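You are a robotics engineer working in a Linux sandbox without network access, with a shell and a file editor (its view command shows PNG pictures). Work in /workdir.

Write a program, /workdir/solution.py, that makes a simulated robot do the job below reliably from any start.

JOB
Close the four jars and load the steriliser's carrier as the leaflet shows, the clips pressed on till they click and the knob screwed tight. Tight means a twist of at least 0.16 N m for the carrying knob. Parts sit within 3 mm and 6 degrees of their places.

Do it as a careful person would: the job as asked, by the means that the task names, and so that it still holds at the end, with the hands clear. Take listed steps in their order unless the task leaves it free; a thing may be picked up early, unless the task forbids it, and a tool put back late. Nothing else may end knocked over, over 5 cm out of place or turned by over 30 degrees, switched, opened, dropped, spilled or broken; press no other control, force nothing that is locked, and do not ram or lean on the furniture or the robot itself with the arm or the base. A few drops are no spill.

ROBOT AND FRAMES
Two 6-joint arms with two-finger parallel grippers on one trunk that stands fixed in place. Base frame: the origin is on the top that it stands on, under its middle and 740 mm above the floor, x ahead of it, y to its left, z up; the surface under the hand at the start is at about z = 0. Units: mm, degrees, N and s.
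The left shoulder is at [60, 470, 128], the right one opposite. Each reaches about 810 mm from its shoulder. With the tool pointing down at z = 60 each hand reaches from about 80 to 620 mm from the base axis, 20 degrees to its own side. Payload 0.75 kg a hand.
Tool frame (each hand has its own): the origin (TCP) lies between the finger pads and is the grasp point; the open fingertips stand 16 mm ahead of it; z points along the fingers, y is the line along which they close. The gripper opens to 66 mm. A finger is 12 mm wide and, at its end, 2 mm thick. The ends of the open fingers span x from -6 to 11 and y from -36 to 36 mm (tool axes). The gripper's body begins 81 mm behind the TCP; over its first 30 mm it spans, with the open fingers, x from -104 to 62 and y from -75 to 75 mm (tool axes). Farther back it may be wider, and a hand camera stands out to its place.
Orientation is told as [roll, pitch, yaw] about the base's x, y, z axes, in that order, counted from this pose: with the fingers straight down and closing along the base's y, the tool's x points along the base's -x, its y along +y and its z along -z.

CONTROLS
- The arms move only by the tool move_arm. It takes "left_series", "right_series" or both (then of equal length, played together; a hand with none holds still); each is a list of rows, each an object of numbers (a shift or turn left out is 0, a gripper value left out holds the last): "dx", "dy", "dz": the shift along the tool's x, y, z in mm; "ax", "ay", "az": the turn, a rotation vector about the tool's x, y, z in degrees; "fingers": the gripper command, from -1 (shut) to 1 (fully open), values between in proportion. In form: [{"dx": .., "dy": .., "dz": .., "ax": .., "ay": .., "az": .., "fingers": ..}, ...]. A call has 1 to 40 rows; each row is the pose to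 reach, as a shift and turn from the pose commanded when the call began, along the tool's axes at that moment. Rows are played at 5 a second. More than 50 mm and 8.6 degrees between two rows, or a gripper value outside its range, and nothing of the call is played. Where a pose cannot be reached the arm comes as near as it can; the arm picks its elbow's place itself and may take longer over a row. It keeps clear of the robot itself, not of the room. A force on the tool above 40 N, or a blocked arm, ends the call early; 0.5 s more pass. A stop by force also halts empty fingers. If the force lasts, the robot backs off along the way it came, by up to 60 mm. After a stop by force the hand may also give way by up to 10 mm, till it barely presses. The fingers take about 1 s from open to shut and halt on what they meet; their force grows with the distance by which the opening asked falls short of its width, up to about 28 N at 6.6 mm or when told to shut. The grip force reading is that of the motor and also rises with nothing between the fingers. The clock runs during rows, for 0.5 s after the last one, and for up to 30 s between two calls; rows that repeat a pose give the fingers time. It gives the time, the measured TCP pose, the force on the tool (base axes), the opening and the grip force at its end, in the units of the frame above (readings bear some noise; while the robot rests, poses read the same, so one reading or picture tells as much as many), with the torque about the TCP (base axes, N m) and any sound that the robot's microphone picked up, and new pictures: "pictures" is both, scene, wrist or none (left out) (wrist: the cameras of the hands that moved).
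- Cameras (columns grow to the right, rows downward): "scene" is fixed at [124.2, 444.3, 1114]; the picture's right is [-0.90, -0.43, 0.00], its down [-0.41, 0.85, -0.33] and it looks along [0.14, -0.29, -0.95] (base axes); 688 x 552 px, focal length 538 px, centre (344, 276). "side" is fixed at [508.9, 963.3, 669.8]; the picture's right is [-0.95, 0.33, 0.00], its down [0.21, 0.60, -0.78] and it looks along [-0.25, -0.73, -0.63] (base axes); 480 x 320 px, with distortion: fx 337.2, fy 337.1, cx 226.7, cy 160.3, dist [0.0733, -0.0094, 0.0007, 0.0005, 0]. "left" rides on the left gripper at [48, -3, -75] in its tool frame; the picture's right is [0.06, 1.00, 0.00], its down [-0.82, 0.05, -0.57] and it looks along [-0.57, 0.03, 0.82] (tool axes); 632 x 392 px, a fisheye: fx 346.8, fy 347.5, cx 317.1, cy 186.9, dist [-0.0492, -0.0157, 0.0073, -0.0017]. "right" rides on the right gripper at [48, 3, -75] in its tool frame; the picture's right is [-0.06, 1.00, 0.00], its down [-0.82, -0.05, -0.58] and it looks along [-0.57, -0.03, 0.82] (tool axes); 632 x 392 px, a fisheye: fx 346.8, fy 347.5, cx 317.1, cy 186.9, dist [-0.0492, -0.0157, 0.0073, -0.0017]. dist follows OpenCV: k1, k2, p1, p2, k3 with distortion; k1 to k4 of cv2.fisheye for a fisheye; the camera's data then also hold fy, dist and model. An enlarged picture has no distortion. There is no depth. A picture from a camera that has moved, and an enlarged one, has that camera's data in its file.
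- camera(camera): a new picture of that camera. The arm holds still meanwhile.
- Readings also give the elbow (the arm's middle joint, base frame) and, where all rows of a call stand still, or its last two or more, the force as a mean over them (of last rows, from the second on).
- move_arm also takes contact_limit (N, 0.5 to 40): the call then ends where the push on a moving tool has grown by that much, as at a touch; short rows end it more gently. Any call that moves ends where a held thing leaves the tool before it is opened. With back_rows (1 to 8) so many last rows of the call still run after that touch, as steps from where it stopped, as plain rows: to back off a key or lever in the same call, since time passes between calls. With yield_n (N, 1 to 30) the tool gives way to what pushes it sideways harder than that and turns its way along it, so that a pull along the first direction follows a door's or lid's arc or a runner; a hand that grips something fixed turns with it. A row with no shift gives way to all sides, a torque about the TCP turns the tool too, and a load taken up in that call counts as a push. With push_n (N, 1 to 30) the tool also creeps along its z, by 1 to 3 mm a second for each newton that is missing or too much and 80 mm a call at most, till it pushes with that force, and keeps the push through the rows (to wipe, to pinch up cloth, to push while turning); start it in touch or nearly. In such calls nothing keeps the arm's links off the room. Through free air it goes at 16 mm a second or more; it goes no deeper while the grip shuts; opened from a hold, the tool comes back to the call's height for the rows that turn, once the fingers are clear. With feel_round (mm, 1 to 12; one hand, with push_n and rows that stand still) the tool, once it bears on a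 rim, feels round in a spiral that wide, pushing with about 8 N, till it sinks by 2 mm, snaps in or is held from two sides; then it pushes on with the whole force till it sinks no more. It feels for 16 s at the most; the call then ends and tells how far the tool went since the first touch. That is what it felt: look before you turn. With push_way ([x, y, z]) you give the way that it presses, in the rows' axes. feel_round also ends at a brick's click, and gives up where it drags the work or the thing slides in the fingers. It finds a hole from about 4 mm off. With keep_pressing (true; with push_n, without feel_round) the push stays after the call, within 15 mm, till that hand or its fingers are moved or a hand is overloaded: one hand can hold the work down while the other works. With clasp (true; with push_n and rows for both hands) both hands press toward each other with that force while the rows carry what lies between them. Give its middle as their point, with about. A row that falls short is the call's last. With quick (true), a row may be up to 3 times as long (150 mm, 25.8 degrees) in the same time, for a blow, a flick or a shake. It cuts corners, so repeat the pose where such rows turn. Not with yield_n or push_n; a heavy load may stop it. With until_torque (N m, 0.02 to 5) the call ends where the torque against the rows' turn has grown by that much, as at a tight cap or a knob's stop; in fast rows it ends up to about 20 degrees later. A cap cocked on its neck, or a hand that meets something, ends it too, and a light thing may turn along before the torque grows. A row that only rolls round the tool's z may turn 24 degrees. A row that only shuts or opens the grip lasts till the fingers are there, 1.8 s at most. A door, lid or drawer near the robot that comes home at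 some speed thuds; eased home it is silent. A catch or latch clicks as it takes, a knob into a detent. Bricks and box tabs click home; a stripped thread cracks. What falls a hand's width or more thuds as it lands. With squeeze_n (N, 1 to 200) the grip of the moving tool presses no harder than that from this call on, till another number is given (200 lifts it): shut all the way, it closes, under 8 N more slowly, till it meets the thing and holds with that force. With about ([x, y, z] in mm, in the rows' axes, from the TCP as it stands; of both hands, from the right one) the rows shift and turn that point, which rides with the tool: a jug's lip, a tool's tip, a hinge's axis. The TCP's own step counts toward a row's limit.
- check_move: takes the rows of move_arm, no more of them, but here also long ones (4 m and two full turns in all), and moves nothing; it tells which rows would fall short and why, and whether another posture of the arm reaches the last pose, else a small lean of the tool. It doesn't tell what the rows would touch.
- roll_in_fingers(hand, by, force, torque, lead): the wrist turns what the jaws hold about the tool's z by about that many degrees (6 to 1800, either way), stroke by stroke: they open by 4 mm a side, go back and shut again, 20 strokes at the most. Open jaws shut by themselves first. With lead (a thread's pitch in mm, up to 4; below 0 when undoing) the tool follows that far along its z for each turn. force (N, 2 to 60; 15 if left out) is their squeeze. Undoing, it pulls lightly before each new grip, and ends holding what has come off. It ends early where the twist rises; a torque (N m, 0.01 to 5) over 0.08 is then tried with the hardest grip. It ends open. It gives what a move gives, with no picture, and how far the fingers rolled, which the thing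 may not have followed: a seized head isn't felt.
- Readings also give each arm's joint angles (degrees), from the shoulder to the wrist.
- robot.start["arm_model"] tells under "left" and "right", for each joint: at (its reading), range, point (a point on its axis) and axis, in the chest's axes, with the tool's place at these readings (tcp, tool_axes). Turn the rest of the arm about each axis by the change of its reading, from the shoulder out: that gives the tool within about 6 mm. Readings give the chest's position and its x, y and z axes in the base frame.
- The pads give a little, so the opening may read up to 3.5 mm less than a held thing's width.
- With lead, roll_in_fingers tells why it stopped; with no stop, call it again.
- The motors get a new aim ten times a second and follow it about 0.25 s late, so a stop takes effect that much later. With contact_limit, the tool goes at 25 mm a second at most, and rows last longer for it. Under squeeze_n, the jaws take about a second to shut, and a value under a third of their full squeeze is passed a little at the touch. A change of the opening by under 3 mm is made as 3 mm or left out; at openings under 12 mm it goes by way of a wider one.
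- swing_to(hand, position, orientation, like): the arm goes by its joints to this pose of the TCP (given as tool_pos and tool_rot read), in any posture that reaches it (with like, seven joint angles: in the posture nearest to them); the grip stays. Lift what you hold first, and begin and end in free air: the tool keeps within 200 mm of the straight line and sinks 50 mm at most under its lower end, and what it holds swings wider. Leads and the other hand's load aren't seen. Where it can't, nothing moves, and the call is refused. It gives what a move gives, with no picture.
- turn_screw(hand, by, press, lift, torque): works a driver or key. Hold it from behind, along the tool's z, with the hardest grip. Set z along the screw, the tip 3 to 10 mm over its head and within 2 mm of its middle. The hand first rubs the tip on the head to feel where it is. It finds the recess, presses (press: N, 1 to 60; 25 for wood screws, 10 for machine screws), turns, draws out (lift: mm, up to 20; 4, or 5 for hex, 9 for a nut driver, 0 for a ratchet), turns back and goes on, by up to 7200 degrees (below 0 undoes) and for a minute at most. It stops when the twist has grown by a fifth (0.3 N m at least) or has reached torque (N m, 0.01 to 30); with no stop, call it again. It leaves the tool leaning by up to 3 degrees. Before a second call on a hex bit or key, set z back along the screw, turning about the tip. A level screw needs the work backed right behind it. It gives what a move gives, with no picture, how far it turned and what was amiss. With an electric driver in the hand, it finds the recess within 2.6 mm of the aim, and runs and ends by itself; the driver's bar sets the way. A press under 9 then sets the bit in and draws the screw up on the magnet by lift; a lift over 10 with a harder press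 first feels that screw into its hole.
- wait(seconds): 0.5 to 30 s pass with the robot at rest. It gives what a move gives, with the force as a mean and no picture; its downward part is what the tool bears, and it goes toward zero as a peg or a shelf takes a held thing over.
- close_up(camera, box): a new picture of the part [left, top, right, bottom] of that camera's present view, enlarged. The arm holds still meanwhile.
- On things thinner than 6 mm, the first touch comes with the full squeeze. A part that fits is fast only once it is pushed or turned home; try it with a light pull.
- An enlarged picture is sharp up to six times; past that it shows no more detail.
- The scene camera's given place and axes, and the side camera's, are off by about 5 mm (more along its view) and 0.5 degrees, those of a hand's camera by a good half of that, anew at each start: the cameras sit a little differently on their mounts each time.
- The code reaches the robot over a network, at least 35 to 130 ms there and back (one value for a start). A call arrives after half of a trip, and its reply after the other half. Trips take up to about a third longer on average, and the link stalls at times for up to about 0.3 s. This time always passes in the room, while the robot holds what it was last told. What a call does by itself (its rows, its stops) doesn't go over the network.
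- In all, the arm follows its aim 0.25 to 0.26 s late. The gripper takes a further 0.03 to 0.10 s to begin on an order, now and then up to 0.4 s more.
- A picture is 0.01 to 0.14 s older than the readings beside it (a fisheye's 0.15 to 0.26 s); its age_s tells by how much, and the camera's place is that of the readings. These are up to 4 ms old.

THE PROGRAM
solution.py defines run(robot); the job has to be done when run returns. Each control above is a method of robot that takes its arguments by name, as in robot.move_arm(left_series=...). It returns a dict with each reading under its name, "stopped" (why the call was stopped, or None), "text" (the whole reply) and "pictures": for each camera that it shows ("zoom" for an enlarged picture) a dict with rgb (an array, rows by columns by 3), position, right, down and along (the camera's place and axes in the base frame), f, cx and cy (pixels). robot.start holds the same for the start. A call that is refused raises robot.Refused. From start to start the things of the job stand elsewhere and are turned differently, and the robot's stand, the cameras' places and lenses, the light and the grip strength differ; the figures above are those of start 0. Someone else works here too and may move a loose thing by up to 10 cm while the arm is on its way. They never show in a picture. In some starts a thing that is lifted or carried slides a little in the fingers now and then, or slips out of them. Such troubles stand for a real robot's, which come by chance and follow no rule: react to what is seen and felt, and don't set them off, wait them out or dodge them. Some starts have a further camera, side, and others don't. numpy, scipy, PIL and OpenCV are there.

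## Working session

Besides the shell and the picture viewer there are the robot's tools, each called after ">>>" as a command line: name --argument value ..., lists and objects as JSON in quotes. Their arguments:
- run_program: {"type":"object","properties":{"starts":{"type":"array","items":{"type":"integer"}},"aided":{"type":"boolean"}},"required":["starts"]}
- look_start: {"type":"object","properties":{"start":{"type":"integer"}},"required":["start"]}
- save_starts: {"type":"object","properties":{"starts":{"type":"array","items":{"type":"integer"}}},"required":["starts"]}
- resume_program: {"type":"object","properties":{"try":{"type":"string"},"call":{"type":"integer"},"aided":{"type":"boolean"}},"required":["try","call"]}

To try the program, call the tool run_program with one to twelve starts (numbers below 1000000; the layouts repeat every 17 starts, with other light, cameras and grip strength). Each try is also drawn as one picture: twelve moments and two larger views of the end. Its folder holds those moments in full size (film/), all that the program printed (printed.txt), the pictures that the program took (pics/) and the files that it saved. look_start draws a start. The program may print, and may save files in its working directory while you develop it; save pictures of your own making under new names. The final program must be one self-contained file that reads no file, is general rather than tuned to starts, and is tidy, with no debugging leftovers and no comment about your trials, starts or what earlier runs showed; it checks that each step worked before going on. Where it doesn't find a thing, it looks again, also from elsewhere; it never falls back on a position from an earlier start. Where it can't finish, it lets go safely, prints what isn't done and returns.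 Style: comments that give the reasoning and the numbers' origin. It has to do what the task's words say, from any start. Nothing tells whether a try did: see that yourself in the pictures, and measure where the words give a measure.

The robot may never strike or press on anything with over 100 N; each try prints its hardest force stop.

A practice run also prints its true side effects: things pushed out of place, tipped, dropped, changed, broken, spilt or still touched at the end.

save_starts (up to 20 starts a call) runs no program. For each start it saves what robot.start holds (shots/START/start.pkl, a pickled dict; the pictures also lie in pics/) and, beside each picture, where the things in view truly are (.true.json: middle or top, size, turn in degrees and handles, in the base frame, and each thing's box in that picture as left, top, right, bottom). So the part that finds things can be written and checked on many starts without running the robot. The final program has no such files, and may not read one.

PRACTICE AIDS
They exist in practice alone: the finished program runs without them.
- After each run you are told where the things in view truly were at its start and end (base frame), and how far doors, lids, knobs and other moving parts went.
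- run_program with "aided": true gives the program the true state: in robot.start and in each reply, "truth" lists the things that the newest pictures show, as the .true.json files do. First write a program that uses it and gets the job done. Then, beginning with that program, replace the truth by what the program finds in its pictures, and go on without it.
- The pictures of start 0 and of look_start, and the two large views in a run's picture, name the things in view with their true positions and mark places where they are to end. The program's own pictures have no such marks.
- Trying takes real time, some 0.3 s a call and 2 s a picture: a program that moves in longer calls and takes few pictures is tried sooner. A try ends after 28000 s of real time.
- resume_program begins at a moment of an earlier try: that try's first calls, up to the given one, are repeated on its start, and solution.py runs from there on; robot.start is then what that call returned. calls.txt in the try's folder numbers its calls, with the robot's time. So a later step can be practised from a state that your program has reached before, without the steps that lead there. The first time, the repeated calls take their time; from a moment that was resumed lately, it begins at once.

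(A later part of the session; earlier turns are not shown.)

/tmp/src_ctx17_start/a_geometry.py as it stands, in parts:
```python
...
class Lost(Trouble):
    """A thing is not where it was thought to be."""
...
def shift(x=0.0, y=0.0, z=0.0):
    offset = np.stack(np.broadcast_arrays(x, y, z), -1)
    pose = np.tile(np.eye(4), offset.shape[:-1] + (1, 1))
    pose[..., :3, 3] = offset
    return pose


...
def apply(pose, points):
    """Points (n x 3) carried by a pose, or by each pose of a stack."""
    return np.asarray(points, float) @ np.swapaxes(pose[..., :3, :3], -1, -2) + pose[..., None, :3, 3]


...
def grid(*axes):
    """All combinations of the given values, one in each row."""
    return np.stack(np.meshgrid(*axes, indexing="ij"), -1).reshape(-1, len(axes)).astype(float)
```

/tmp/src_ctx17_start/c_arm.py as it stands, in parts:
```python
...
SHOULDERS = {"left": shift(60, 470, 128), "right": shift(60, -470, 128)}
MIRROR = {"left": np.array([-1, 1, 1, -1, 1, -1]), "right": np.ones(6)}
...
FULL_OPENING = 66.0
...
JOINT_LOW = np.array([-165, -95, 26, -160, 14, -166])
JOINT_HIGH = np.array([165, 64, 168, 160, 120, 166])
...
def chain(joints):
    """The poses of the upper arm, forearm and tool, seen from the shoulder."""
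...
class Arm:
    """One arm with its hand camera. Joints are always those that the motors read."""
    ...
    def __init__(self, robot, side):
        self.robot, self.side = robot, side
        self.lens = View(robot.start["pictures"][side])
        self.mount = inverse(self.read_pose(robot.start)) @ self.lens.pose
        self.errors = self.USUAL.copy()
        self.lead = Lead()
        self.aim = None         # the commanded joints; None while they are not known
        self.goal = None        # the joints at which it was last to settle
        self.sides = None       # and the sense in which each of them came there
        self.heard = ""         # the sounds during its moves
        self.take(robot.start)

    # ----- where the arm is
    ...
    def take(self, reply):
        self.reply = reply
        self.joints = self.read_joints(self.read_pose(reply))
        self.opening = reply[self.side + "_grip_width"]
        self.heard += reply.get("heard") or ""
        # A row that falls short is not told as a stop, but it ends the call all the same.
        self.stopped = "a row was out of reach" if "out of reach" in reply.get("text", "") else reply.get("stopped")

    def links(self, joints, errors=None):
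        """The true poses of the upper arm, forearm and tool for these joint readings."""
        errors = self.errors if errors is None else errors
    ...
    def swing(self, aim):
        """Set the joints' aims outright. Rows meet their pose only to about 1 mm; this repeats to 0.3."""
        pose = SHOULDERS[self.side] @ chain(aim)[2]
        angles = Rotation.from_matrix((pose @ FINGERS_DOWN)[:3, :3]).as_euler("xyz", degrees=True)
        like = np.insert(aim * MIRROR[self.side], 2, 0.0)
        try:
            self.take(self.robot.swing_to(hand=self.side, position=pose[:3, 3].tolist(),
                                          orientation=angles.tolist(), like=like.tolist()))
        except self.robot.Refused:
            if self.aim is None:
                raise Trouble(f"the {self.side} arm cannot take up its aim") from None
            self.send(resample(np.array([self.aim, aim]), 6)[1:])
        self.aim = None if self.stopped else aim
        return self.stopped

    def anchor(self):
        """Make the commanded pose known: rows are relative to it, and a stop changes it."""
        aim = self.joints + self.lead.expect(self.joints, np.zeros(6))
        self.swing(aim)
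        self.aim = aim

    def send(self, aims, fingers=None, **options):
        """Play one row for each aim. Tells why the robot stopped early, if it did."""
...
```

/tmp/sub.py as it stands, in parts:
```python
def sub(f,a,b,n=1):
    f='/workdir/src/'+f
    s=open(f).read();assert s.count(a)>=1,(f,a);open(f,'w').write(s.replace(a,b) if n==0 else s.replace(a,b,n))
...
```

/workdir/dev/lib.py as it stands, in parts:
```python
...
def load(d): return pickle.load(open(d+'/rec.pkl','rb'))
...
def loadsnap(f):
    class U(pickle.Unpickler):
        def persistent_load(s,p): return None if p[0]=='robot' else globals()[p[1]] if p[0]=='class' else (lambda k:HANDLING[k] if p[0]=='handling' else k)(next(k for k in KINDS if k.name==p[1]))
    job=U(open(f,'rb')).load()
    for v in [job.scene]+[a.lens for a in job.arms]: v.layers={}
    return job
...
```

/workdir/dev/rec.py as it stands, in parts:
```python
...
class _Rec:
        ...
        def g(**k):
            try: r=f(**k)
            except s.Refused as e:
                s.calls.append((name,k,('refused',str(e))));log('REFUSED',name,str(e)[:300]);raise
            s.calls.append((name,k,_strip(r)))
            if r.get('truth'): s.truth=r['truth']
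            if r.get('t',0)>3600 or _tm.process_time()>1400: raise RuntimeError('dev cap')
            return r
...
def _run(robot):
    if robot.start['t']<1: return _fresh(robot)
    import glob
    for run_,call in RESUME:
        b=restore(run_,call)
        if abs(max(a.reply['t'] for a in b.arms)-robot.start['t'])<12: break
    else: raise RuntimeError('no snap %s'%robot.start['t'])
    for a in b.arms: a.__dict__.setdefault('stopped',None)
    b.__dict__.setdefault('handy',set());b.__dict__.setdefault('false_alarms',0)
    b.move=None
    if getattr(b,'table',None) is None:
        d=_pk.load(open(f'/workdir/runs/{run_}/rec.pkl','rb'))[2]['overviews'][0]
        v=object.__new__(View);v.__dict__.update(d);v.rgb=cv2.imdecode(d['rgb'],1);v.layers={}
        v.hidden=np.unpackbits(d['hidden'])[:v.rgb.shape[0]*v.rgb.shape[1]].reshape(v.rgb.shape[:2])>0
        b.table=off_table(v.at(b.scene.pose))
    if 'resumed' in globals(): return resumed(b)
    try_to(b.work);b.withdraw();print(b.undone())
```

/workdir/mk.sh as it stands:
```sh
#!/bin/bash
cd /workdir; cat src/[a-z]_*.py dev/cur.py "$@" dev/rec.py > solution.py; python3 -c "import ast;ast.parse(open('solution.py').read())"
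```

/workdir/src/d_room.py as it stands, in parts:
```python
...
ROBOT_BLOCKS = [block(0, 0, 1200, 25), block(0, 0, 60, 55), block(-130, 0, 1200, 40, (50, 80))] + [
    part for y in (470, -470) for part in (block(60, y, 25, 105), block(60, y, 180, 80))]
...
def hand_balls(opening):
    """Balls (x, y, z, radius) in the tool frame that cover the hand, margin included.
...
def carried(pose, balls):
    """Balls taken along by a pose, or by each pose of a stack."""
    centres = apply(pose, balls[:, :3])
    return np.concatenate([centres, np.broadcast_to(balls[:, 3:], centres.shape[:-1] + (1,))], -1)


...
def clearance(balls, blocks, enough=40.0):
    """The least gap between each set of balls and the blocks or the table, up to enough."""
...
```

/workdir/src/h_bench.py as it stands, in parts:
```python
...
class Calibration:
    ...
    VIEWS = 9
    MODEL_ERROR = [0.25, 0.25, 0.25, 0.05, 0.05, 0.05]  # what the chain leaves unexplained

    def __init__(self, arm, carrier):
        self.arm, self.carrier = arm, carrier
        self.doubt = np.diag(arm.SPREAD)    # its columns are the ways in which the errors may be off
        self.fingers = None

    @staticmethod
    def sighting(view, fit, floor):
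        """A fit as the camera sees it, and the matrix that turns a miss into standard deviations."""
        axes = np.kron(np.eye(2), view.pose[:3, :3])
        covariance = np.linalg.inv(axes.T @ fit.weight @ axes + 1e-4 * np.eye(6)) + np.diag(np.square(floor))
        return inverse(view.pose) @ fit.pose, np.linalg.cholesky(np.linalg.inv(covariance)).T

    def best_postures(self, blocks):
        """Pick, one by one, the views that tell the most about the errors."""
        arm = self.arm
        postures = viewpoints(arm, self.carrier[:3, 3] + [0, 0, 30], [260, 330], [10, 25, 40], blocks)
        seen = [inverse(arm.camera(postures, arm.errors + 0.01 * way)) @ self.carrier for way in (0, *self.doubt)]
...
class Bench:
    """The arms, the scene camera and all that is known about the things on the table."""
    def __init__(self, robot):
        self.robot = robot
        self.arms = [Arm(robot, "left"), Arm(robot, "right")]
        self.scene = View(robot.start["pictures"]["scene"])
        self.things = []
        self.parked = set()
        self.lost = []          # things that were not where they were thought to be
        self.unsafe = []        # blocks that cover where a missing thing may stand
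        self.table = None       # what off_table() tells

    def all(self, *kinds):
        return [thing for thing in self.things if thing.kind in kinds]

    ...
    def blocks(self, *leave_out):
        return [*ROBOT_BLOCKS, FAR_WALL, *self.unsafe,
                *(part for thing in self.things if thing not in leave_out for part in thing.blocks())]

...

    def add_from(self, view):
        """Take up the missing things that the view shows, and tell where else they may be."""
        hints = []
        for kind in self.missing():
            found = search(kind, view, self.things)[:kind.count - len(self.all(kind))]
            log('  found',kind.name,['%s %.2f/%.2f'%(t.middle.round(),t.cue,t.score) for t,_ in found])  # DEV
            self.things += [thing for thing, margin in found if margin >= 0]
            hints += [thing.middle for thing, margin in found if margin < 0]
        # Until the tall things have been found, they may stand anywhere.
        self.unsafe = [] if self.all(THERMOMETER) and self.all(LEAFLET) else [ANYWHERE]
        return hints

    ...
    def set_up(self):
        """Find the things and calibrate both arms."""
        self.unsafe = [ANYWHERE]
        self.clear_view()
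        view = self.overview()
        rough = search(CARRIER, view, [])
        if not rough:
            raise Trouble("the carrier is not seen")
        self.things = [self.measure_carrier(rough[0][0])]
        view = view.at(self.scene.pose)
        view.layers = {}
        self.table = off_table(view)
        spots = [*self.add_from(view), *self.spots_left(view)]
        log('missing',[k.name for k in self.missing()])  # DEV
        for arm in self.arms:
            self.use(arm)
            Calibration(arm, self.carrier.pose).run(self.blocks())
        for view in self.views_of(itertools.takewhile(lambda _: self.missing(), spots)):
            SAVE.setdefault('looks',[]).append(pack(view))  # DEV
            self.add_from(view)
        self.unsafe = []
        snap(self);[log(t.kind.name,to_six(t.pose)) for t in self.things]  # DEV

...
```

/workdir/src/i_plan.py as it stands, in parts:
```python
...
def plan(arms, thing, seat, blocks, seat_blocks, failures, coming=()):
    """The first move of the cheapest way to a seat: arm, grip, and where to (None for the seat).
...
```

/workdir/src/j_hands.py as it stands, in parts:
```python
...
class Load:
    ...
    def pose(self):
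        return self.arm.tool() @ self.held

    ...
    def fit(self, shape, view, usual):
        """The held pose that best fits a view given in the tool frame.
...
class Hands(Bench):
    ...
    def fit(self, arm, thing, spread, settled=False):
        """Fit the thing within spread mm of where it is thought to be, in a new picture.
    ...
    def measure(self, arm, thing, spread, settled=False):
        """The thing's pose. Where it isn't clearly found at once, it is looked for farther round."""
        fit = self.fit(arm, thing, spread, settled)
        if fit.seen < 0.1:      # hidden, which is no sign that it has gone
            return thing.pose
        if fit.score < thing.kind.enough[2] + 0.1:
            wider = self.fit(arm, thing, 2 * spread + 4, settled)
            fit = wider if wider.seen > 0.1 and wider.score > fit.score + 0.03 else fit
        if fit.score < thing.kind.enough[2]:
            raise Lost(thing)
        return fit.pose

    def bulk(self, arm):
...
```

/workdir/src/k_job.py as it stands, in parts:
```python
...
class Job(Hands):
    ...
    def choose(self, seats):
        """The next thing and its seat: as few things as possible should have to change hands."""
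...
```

```bash
cd /workdir && cat > /tmp/t43.py <<'E'
exec(open('dev/lib.py').read())
st,calls,_=load('runs/046_start289')
print([l for l in calls[639][2]['text'].split('\n') if 'reach' in l], calls[638][1])
q=np.array([37.4,-14.2,145,-15.3,65.8,146.9])*MIRROR['left']
tool=SHOULDERS['left']@chain(q)[2]
for dz in (0,9,18,40):
    b=carried(tool@shift(0,0,dz),hand_balls(66));print(dz,[round(float(clearance(b,[k],60)),1) for k in ROBOT_BLOCKS[3:5]], b[np.argmin(np.hypot(b[:,0]-60,b[:,1]-470)-b[:,3])].round())
# least clearance to the feet among all poses that were reached without complaint
out=[]
for d in sorted(glob.glob('runs/04[016]_*')):
    st,calls,_=load(d)
    for side in ('left','right'):
        Q=np.array([np.array(r[side+'_joint angles'])[[0,1,3,4,5,6]]*MIRROR[side] for n,k,r in calls if isinstance(r,dict) and side+'_joint angles' in r])
        b=carried(SHOULDERS[side]@chain(Q)[2],hand_balls(40))
        y=SHOULDERS[side][1,3];g=(np.hypot(b[...,0]-60,b[...,1]-y)-b[...,3]-80+1e3*(b[...,2]-b[...,3]>180)); i=np.unravel_index(g.argmin(),g.shape)
        out.append((round(g.min(),1),d[5:],side,b[i].round().tolist()))
print(*sorted(out)[:12],sep='\n')
E
python3 /tmp/t43.py
```

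```text
["left hand out of reach, approached as far as the arm can: row 2 (row 2: the arm would meet the robot's body; short by 4.0 mm and 0.0 degrees)"] {'hand': 'left', 'position': [214.25345402665215, 413.51248096661396, 47.48965283103479], 'orientation': [-0.5925810677136374, -21.242258951007667, 100.83514561311235], 'like': [37.67082473658489, -13.930287048993035, 0.0, 145.64379121176327, -15.867197350296827, 64.99429258474242, 147.2527737079883]}
0 [28.9, 31.8] [153. 383. 143.  15.]
9 [23.4, 23.4] [152. 387. 134.  15.]
18 [15.0, 15.0] [152. 390. 126.  15.]
40 [-5.6, -5.6] [150. 398. 105.  15.]
(np.float64(0.6), '046_start287', 'right', [105.0, -382.0, 171.0, 18.0])
(np.float64(4.0), '046_start288', 'right', [-19.0, -406.0, 142.0, 18.0])
(np.float64(6.8), '040_start263', 'right', [139.0, -401.0, 171.0, 18.0])
(np.float64(9.8), '041_start273', 'right', [108.0, -373.0, 193.0, 18.0])
(np.float64(10.7), '046_start290', 'right', [107.0, -372.0, 192.0, 18.0])
(np.float64(12.0), '040_start256', 'right', [108.0, -371.0, 193.0, 18.0])
(np.float64(12.2), '040_start268', 'right', [166.0, -453.0, 155.0, 15.0])
(np.float64(14.2), '040_start265', 'right', [104.0, -367.0, 166.0, 18.0])
(np.float64(14.4), '040_start266', 'right', [74.0, -358.0, 169.0, 18.0])
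(np.float64(14.4), '046_start282', 'right', [101.0, -365.0, 165.0, 18.0])
(np.float64(15.3), '046_start283', 'right', [75.0, -358.0, 165.0, 18.0])
(np.float64(16.0), '041_start276', 'left', [173.0, 477.0, 137.0, 17.0])
```

```bash
cd /workdir && cat > /tmp/t44.py <<'E'
exec(open('dev/lib.py').read())
models={'box':grid(np.linspace(-104,62,8),np.linspace(-75,75,7),[-81,-111]),'rail':grid([-25,25],np.linspace(-75,75,7),[-81,-111]),'rail100':grid([-20,20],np.linspace(-100,100,9),[-81,-111])}
def m(Q,side,P):
    up,fo,tool=[SHOULDERS[side]@l for l in chain(Q)]
    p=apply(tool,P);y=SHOULDERS[side][1,3]
    return (np.hypot(p[...,0]-60,p[...,1]-y)+np.maximum(p[...,2]-190,0)*3).min(-1)
bad=[('left',np.array([37.4,-14.2,145,-15.3,65.8,146.9])*MIRROR['left']),('right',np.array([155.8,-4.6,146.6,-43.7,67.7,-119.1])),('right',np.array([155.1,-4.,146.6,-43.1,67.1,-120.3]))]
for k,P in models.items(): print(k,[m(q,s,P).round() for s,q in bad])
out={k:[] for k in models}
for d in sorted(glob.glob('runs/04[016]_*')):
    st,calls,_=load(d)
    for side in ('left','right'):
        R=[r for n,k,r in calls if isinstance(r,dict) and side+'_joint angles' in r]
        Q=np.array([np.array(r[side+'_joint angles'])[[0,1,3,4,5,6]]*MIRROR[side] for r in R])
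        for k,P in models.items():
            g=m(Q,side,P);out[k].append((int(g.min()),d[10:]+side[0],int(R[g.argmin()][side+'_grip_width'])))
for k in out: print(k,sorted(out[k])[:10])
E
python3 /tmp/t44.py
```

```text
box [np.float64(68.0), np.float64(87.0), np.float64(89.0)]
rail [np.float64(113.0), np.float64(166.0), np.float64(168.0)]
rail100 [np.float64(105.0), np.float64(171.0), np.float64(172.0)]
box [(53, 'tart266r', 8), (55, 'tart282r', 22), (55, 'tart283r', 22), (56, 'tart256r', 8), (56, 'tart273r', 22), (56, 'tart290r', 22), (57, 'tart265r', 23), (58, 'tart268r', 25), (59, 'tart285r', 25), (65, 'tart269r', 22)]
rail [(95, 'tart268r', 25), (102, 'tart265l', 65), (102, 'tart271r', 26), (104, 'tart289l', 65), (106, 'tart283l', 65), (106, 'tart285r', 25), (112, 'tart278r', 18), (112, 'tart292l', 66), (113, 'tart261r', 4), (113, 'tart288r', 26)]
rail100 [(79, 'tart271r', 18), (82, 'tart283l', 65), (87, 'tart268r', 25), (87, 'tart278r', 18), (88, 'tart261r', 4), (88, 'tart289l', 65), (89, 'tart288r', 26), (92, 'tart265l', 65), (93, 'tart280r', 23), (99, 'tart285r', 25)]
```

```bash
cd /workdir && grep -n "allows" src/*.py | cut -c1-140; sed -n '/^def posture_cost/,/^def /p' src/i_plan.py; cp -r src /tmp/src_ctx18_start; python3 - <<'E'
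exec(open('dev/sub.py').read())
sub('c_arm.py','''        self.heard = ""         # the sounds during its moves
''','''        self.heard = ""         # the sounds during its moves
        self.barred = []        # postures at which it has stopped short of its own body
''')
sub('c_arm.py','''else reply.get("stopped")
''','''else reply.get("stopped")
        if self.stopped and "robot's body" in reply["text"]:
            self.barred.append(self.joints)
''')
sub('c_arm.py','''    @staticmethod
    def allows(joints):
        return np.all((joints >= JOINT_LOW) & (joints <= JOINT_HIGH), -1)
''','''    def allows(self, joints):
        able = np.all((joints >= JOINT_LOW) & (joints <= JOINT_HIGH), -1)
        for posture in self.barred:
            able = able & np.any(np.abs(joints - posture) > [8, 8, 8, 20, 20, 30], -1)
        return able
''')
sub('c_arm.py','''        if self.aim is None:
            self.anchor()
        self.send(np.tile(self.aim, (3, 1)), float(2 * opening / FULL_OPENING - 1), squeeze_n=squeeze)
''','''        for _ in range(2):      # a stop by force halts the fingers too
            if self.aim is None:
                self.anchor()
            if not self.send(np.tile(self.aim, (3, 1)), float(2 * opening / FULL_OPENING - 1), squeeze_n=squeeze):
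                break
''')
sub('h_bench.py','''        self.lost = []          # things''','''        self.glimpsed = set()   # things that only one picture has shown so far
        self.lost = []          # things''')
sub('h_bench.py','''    def add_from(self, view):
        """Take up the missing things that the view shows, and tell where else they may be."""''','''    def add_from(self, view, least=0.0):
        """Take up the missing things that the view shows by at least this margin, and tell where else they may be."""''')
sub('h_bench.py','''            self.things += [thing for thing, margin in found if margin >= 0]
            hints += [thing.middle for thing, margin in found if margin < 0]
''','''            sure = [thing for thing, margin in found if margin >= least]
            self.things += sure
            self.glimpsed.update(sure)
            hints += [thing.middle for thing, margin in found if margin < least]
''')
sub('h_bench.py','*self.add_from(view), *self','*self.add_from(view, 0.05), *self')
sub('j_hands.py','''        if fit.score < thing.kind.enough[2]:
            raise Lost(thing)
        return fit.pose
''','''        # What has only been glimpsed may lie quite otherwise, and a poor fit would not show that.
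        if fit.score < thing.kind.enough[2] + 0.1 * (thing in self.glimpsed):
            raise Lost(thing)
        self.glimpsed.discard(thing)
        return fit.pose
''')
E
cat dev/sub.py | head -20; grep -h "^\[22\]   found" runs/04[016]_*/out.txt | python3 -c "
import sys,re,collections,numpy as np
D=collections.defaultdict(list)
for l in sys.stdin:
    k=l.split('found ')[1].split(' [')[0].split()[-1]
    D[k]+=[float(x) for x in re.findall(r'/([\d.]+)',l)]
for k,v in D.items(): print(k,len(v),np.sort(v)[:12])"
```

```text
src/c_arm.py:192:    def allows(joints):
src/h_bench.py:22:    postures = postures[arm.allows(postures) & (np.abs(postures[:, 3]) < 70) & (postures[:, 4] > 25)]
src/h_bench.py:329:        One picture allows many poses, so a second one has to bear the pose out.
src/i_plan.py:157:        cost[able] += np.where((gaps > 1.5) & arm.allows(joints[1]), crowding, np.inf)
src/j_hands.py:16:    able = arm.allows(postures) & (gaps > 4)
def posture_cost(arm, tools):
    """How awkward these tool poses are for the arm. The risk of one more move counts as 1."""
    joints = arm.solve(tools)
    _, _, elbow, forearm, wrist, roll = np.moveaxis(joints, -1, 0)
    room = np.minimum(elbow - JOINT_LOW[2], np.min(np.minimum(joints - JOINT_LOW, JOINT_HIGH - joints), -1))
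    cost = (0.3 * ((180 - lean(tools)) / 40) ** 2 + 0.4 * np.exp(-np.abs(room) / 6)
            + 0.15 * (forearm / 90) ** 2 + 0.04 * (roll / 160) ** 2 + 0.3 * np.exp(-np.abs(wrist - JOINT_LOW[4]) / 15))
    return np.where(room > 0, cost, np.inf)


def stance_cost(arm, tools, openings, lift, blocks=None):
def sub(f,a,b,n=1):
    f='/workdir/src/'+f
    s=open(f).read();assert s.count(a)>=1,(f,a);open(f,'w').write(s.replace(a,b) if n==0 else s.replace(a,b,n))
def cut(f,a,b,new):
    f='/workdir/src/'+f
    s=open(f).read();i=s.index(a);j=s.index(b,i) if b else len(s);open(f,'w').write(s[:i]+new+s[j:])
leaflet 19 [0.96 0.97 0.98 0.98 0.98 0.98 0.99 0.99 0.99 0.99 0.99 0.99]
stand 19 [0.71 0.71 0.72 0.73 0.74 0.76 0.76 0.76 0.77 0.77 0.78 0.78]
seal 76 [0.89 0.9  0.91 0.91 0.92 0.92 0.92 0.93 0.93 0.93 0.93 0.93]
rack 19 [0.89 0.95 0.95 0.95 0.96 0.96 0.96 0.96 0.96 0.96 0.96 0.97]
jar 76 [0.21 0.22 0.3  0.35 0.46 0.5  0.52 0.53 0.54 0.55 0.57 0.58]
lid 74 [0.69 0.7  0.7  0.71 0.71 0.72 0.73 0.75 0.75 0.76 0.76 0.77]
knob 19 [0.79 0.82 0.83 0.84 0.84 0.84 0.85 0.85 0.86 0.86 0.86 0.86]
thermometer 19 [0.91 0.92 0.92 0.93 0.93 0.93 0.93 0.94 0.94 0.94 0.94 0.94]
clip 76 [0.56 0.57 0.65 0.67 0.67 0.67 0.68 0.68 0.68 0.69 0.69 0.7 ]
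```

```bash
cd /workdir && python3 - <<'E'
exec(open('dev/sub.py').read())
sub('i_plan.py','return np.where(room > 0, cost, np.inf)','return np.where(arm.allows(joints), cost, np.inf)')
s=open('dev/rec.py').read()
s=s.replace("a.__dict__.setdefault('stopped',None)","a.__dict__.setdefault('stopped',None);a.__dict__.setdefault('barred',[])").replace("b.__dict__.setdefault('handy',set());","b.__dict__.setdefault('handy',set());b.__dict__.setdefault('glimpsed',set());")
open('dev/rec.py','w').write(s)
E
./mk.sh; cat > /tmp/t45.py <<'E'
exec(open('dev/lib.py').read())
import glob
j=loadsnap(sorted(glob.glob('runs/046_start288/s07*.snap'))[-1])
for a in j.arms: a.barred=[np.array([155.8,-4.6,146.6,-43.7,67.7,-119.1])]
j.glimpsed=set()
seats=[s for s in j.steps[3] if s.thing is None]
t=time.time();th,se=j.choose(seats);print(th.middle,plan(j.arms,th,se.pose(j.carrier),j.blocks(th),j.blocks(th,*se.stack),[],())[0].side,time.time()-t)
E
python3 /tmp/t45.py; cat /tmp/t25b.out | grep -v "^04[0-9]_start[0-9]*$" | awk '{print}' | grep -c "new True"; grep "new False" /tmp/t25b.out | cut -c1-170
```

```text
plan [('right', 4, 45, [301.0, 66.0])] 3.16
[  16.45 -288.34    7.02] right 3.2396161556243896
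31
041_start275 576 lid old 0.29 new False score 0.30 [345. 198.  25.] lean 86 |    truth glass lid [393.0, 139.0, 95.0] 4.0 0 [87.0, 104.0]
041_start275 690 lid old 0.43 new False score 0.41 [283.  20.  39.] lean 90 |    truth glass lid [303.0, 42.0, 95.0] -90.0 0 [87.0, 104.0]
041_start275 736 lid old 0.28 new False score 0.30 [319.  34.  26.] lean 92 |    truth glass lid [303.0, 42.0, 95.0] -90.0 0 [87.0, 104.0]
041_start275 759 lid old 0.34 new False score 0.31 [325.  -8.  40.] lean 91 |    truth glass lid [303.0, 42.0, 95.0] -90.0 0 [87.0, 104.0]
041_start275 786 lid old 0.16 new False score 0.18 [352. 133.  43.] lean 85 |    truth glass lid [344.0, 171.0, 26.0] 46.0 168 [9.0, 43.0]
041_start275 819 lid old 0.41 new False score 0.41 [282.  22.  41.] lean 90 |    truth glass lid [303.0, 42.0, 95.0] -90.0 0 [87.0, 104.0]
041_start275 882 lid old 0.33 new False score 0.32 [375.   2.  23.] lean 93 |    truth glass lid [303.0, 42.0, 95.0] -90.0 0 [87.0, 104.0]
041_start275 909 lid old 0.26 new False score 0.31 [296. 138. 100.] lean 161 |    truth glass lid [344.0, 171.0, 26.0] 46.0 168 [9.0, 43.0]
041_start275 978 lid old 0.42 new False score 0.43 [285.  19.  36.] lean 90 |    truth glass lid [303.0, 42.0, 95.0] -90.0 0 [87.0, 104.0]
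041_start275 1041 lid old 0.33 new False score 0.33 [363.   0.  23.] lean 91 |     truth glass lid [303.0, 42.0, 95.0] -90.0 0 [87.0, 104.0]
041_start275 1067 lid old 0.17 new False score 0.19 [349. 121.  53.] lean 82 |     truth glass lid [344.0, 171.0, 26.0] 46.0 168 [9.0, 43.0]
041_start275 1175 lid old 0.32 new False score 0.34 [316.  42.  37.] lean 93 |     truth glass lid [303.0, 42.0, 95.0] -90.0 0 [87.0, 104.0]
041_start275 1198 lid old 0.31 new False score 0.31 [372.   1.  28.] lean 91 |     truth glass lid [303.0, 42.0, 95.0] -90.0 0 [87.0, 104.0]
041_start275 1225 lid old 0.16 new False score 0.21 [349. 120.  42.] lean 83 |     truth glass lid [344.0, 171.0, 26.0] 46.0 168 [9.0, 43.0]
041_start275 1261 lid old 0.39 new False score 0.40 [276.  12.  19.] lean 87 |     truth glass lid [303.0, 42.0, 95.0] -90.0 0 [87.0, 104.0]
037_start232 413 seal old 0.16 new False score 0.20 [ 354. -149.   20.] lean 1 |    truth rubber seal [359.0, -152.0, 22.0] 75.0 38 [-1.0, 45.0]
038_start240 617 seal old 0.05 new False score 0.05 [315.  -6.  14.] lean 32 |    truth rubber seal [328.0, -65.0, 99.0] -63.0 9 [91.0, 108.0]
038_start240 642 seal old 0.09 new False score 0.10 [ 486. -100.   16.] lean 0 |    truth rubber seal [447.0, -100.0, 92.0] -43.0 1 [90.0, 95.0]
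038_start240 662 seal old 0.08 new False score 0.08 [361. -76.   3.] lean 1 |    truth rubber seal [328.0, -65.0, 99.0] -63.0 9 [91.0, 108.0]
038_start240 729 seal old 0.04 new False score 0.05 [ 309. -137.   14.] lean 30 |    truth rubber seal [354.0, -96.0, 92.0] 46.0 0 [90.0, 94.0]
038_start240 812 seal old 0.06 new False score 0.08 [360. -42.  17.] lean 0 |    truth rubber seal [328.0, -65.0, 99.0] -63.0 9 [91.0, 108.0]
038_start240 879 seal old 0.05 new False score 0.05 [ 290. -139.   -1.] lean 1 |    truth rubber seal [354.0, -96.0, 92.0] 46.0 0 [90.0, 94.0]
```

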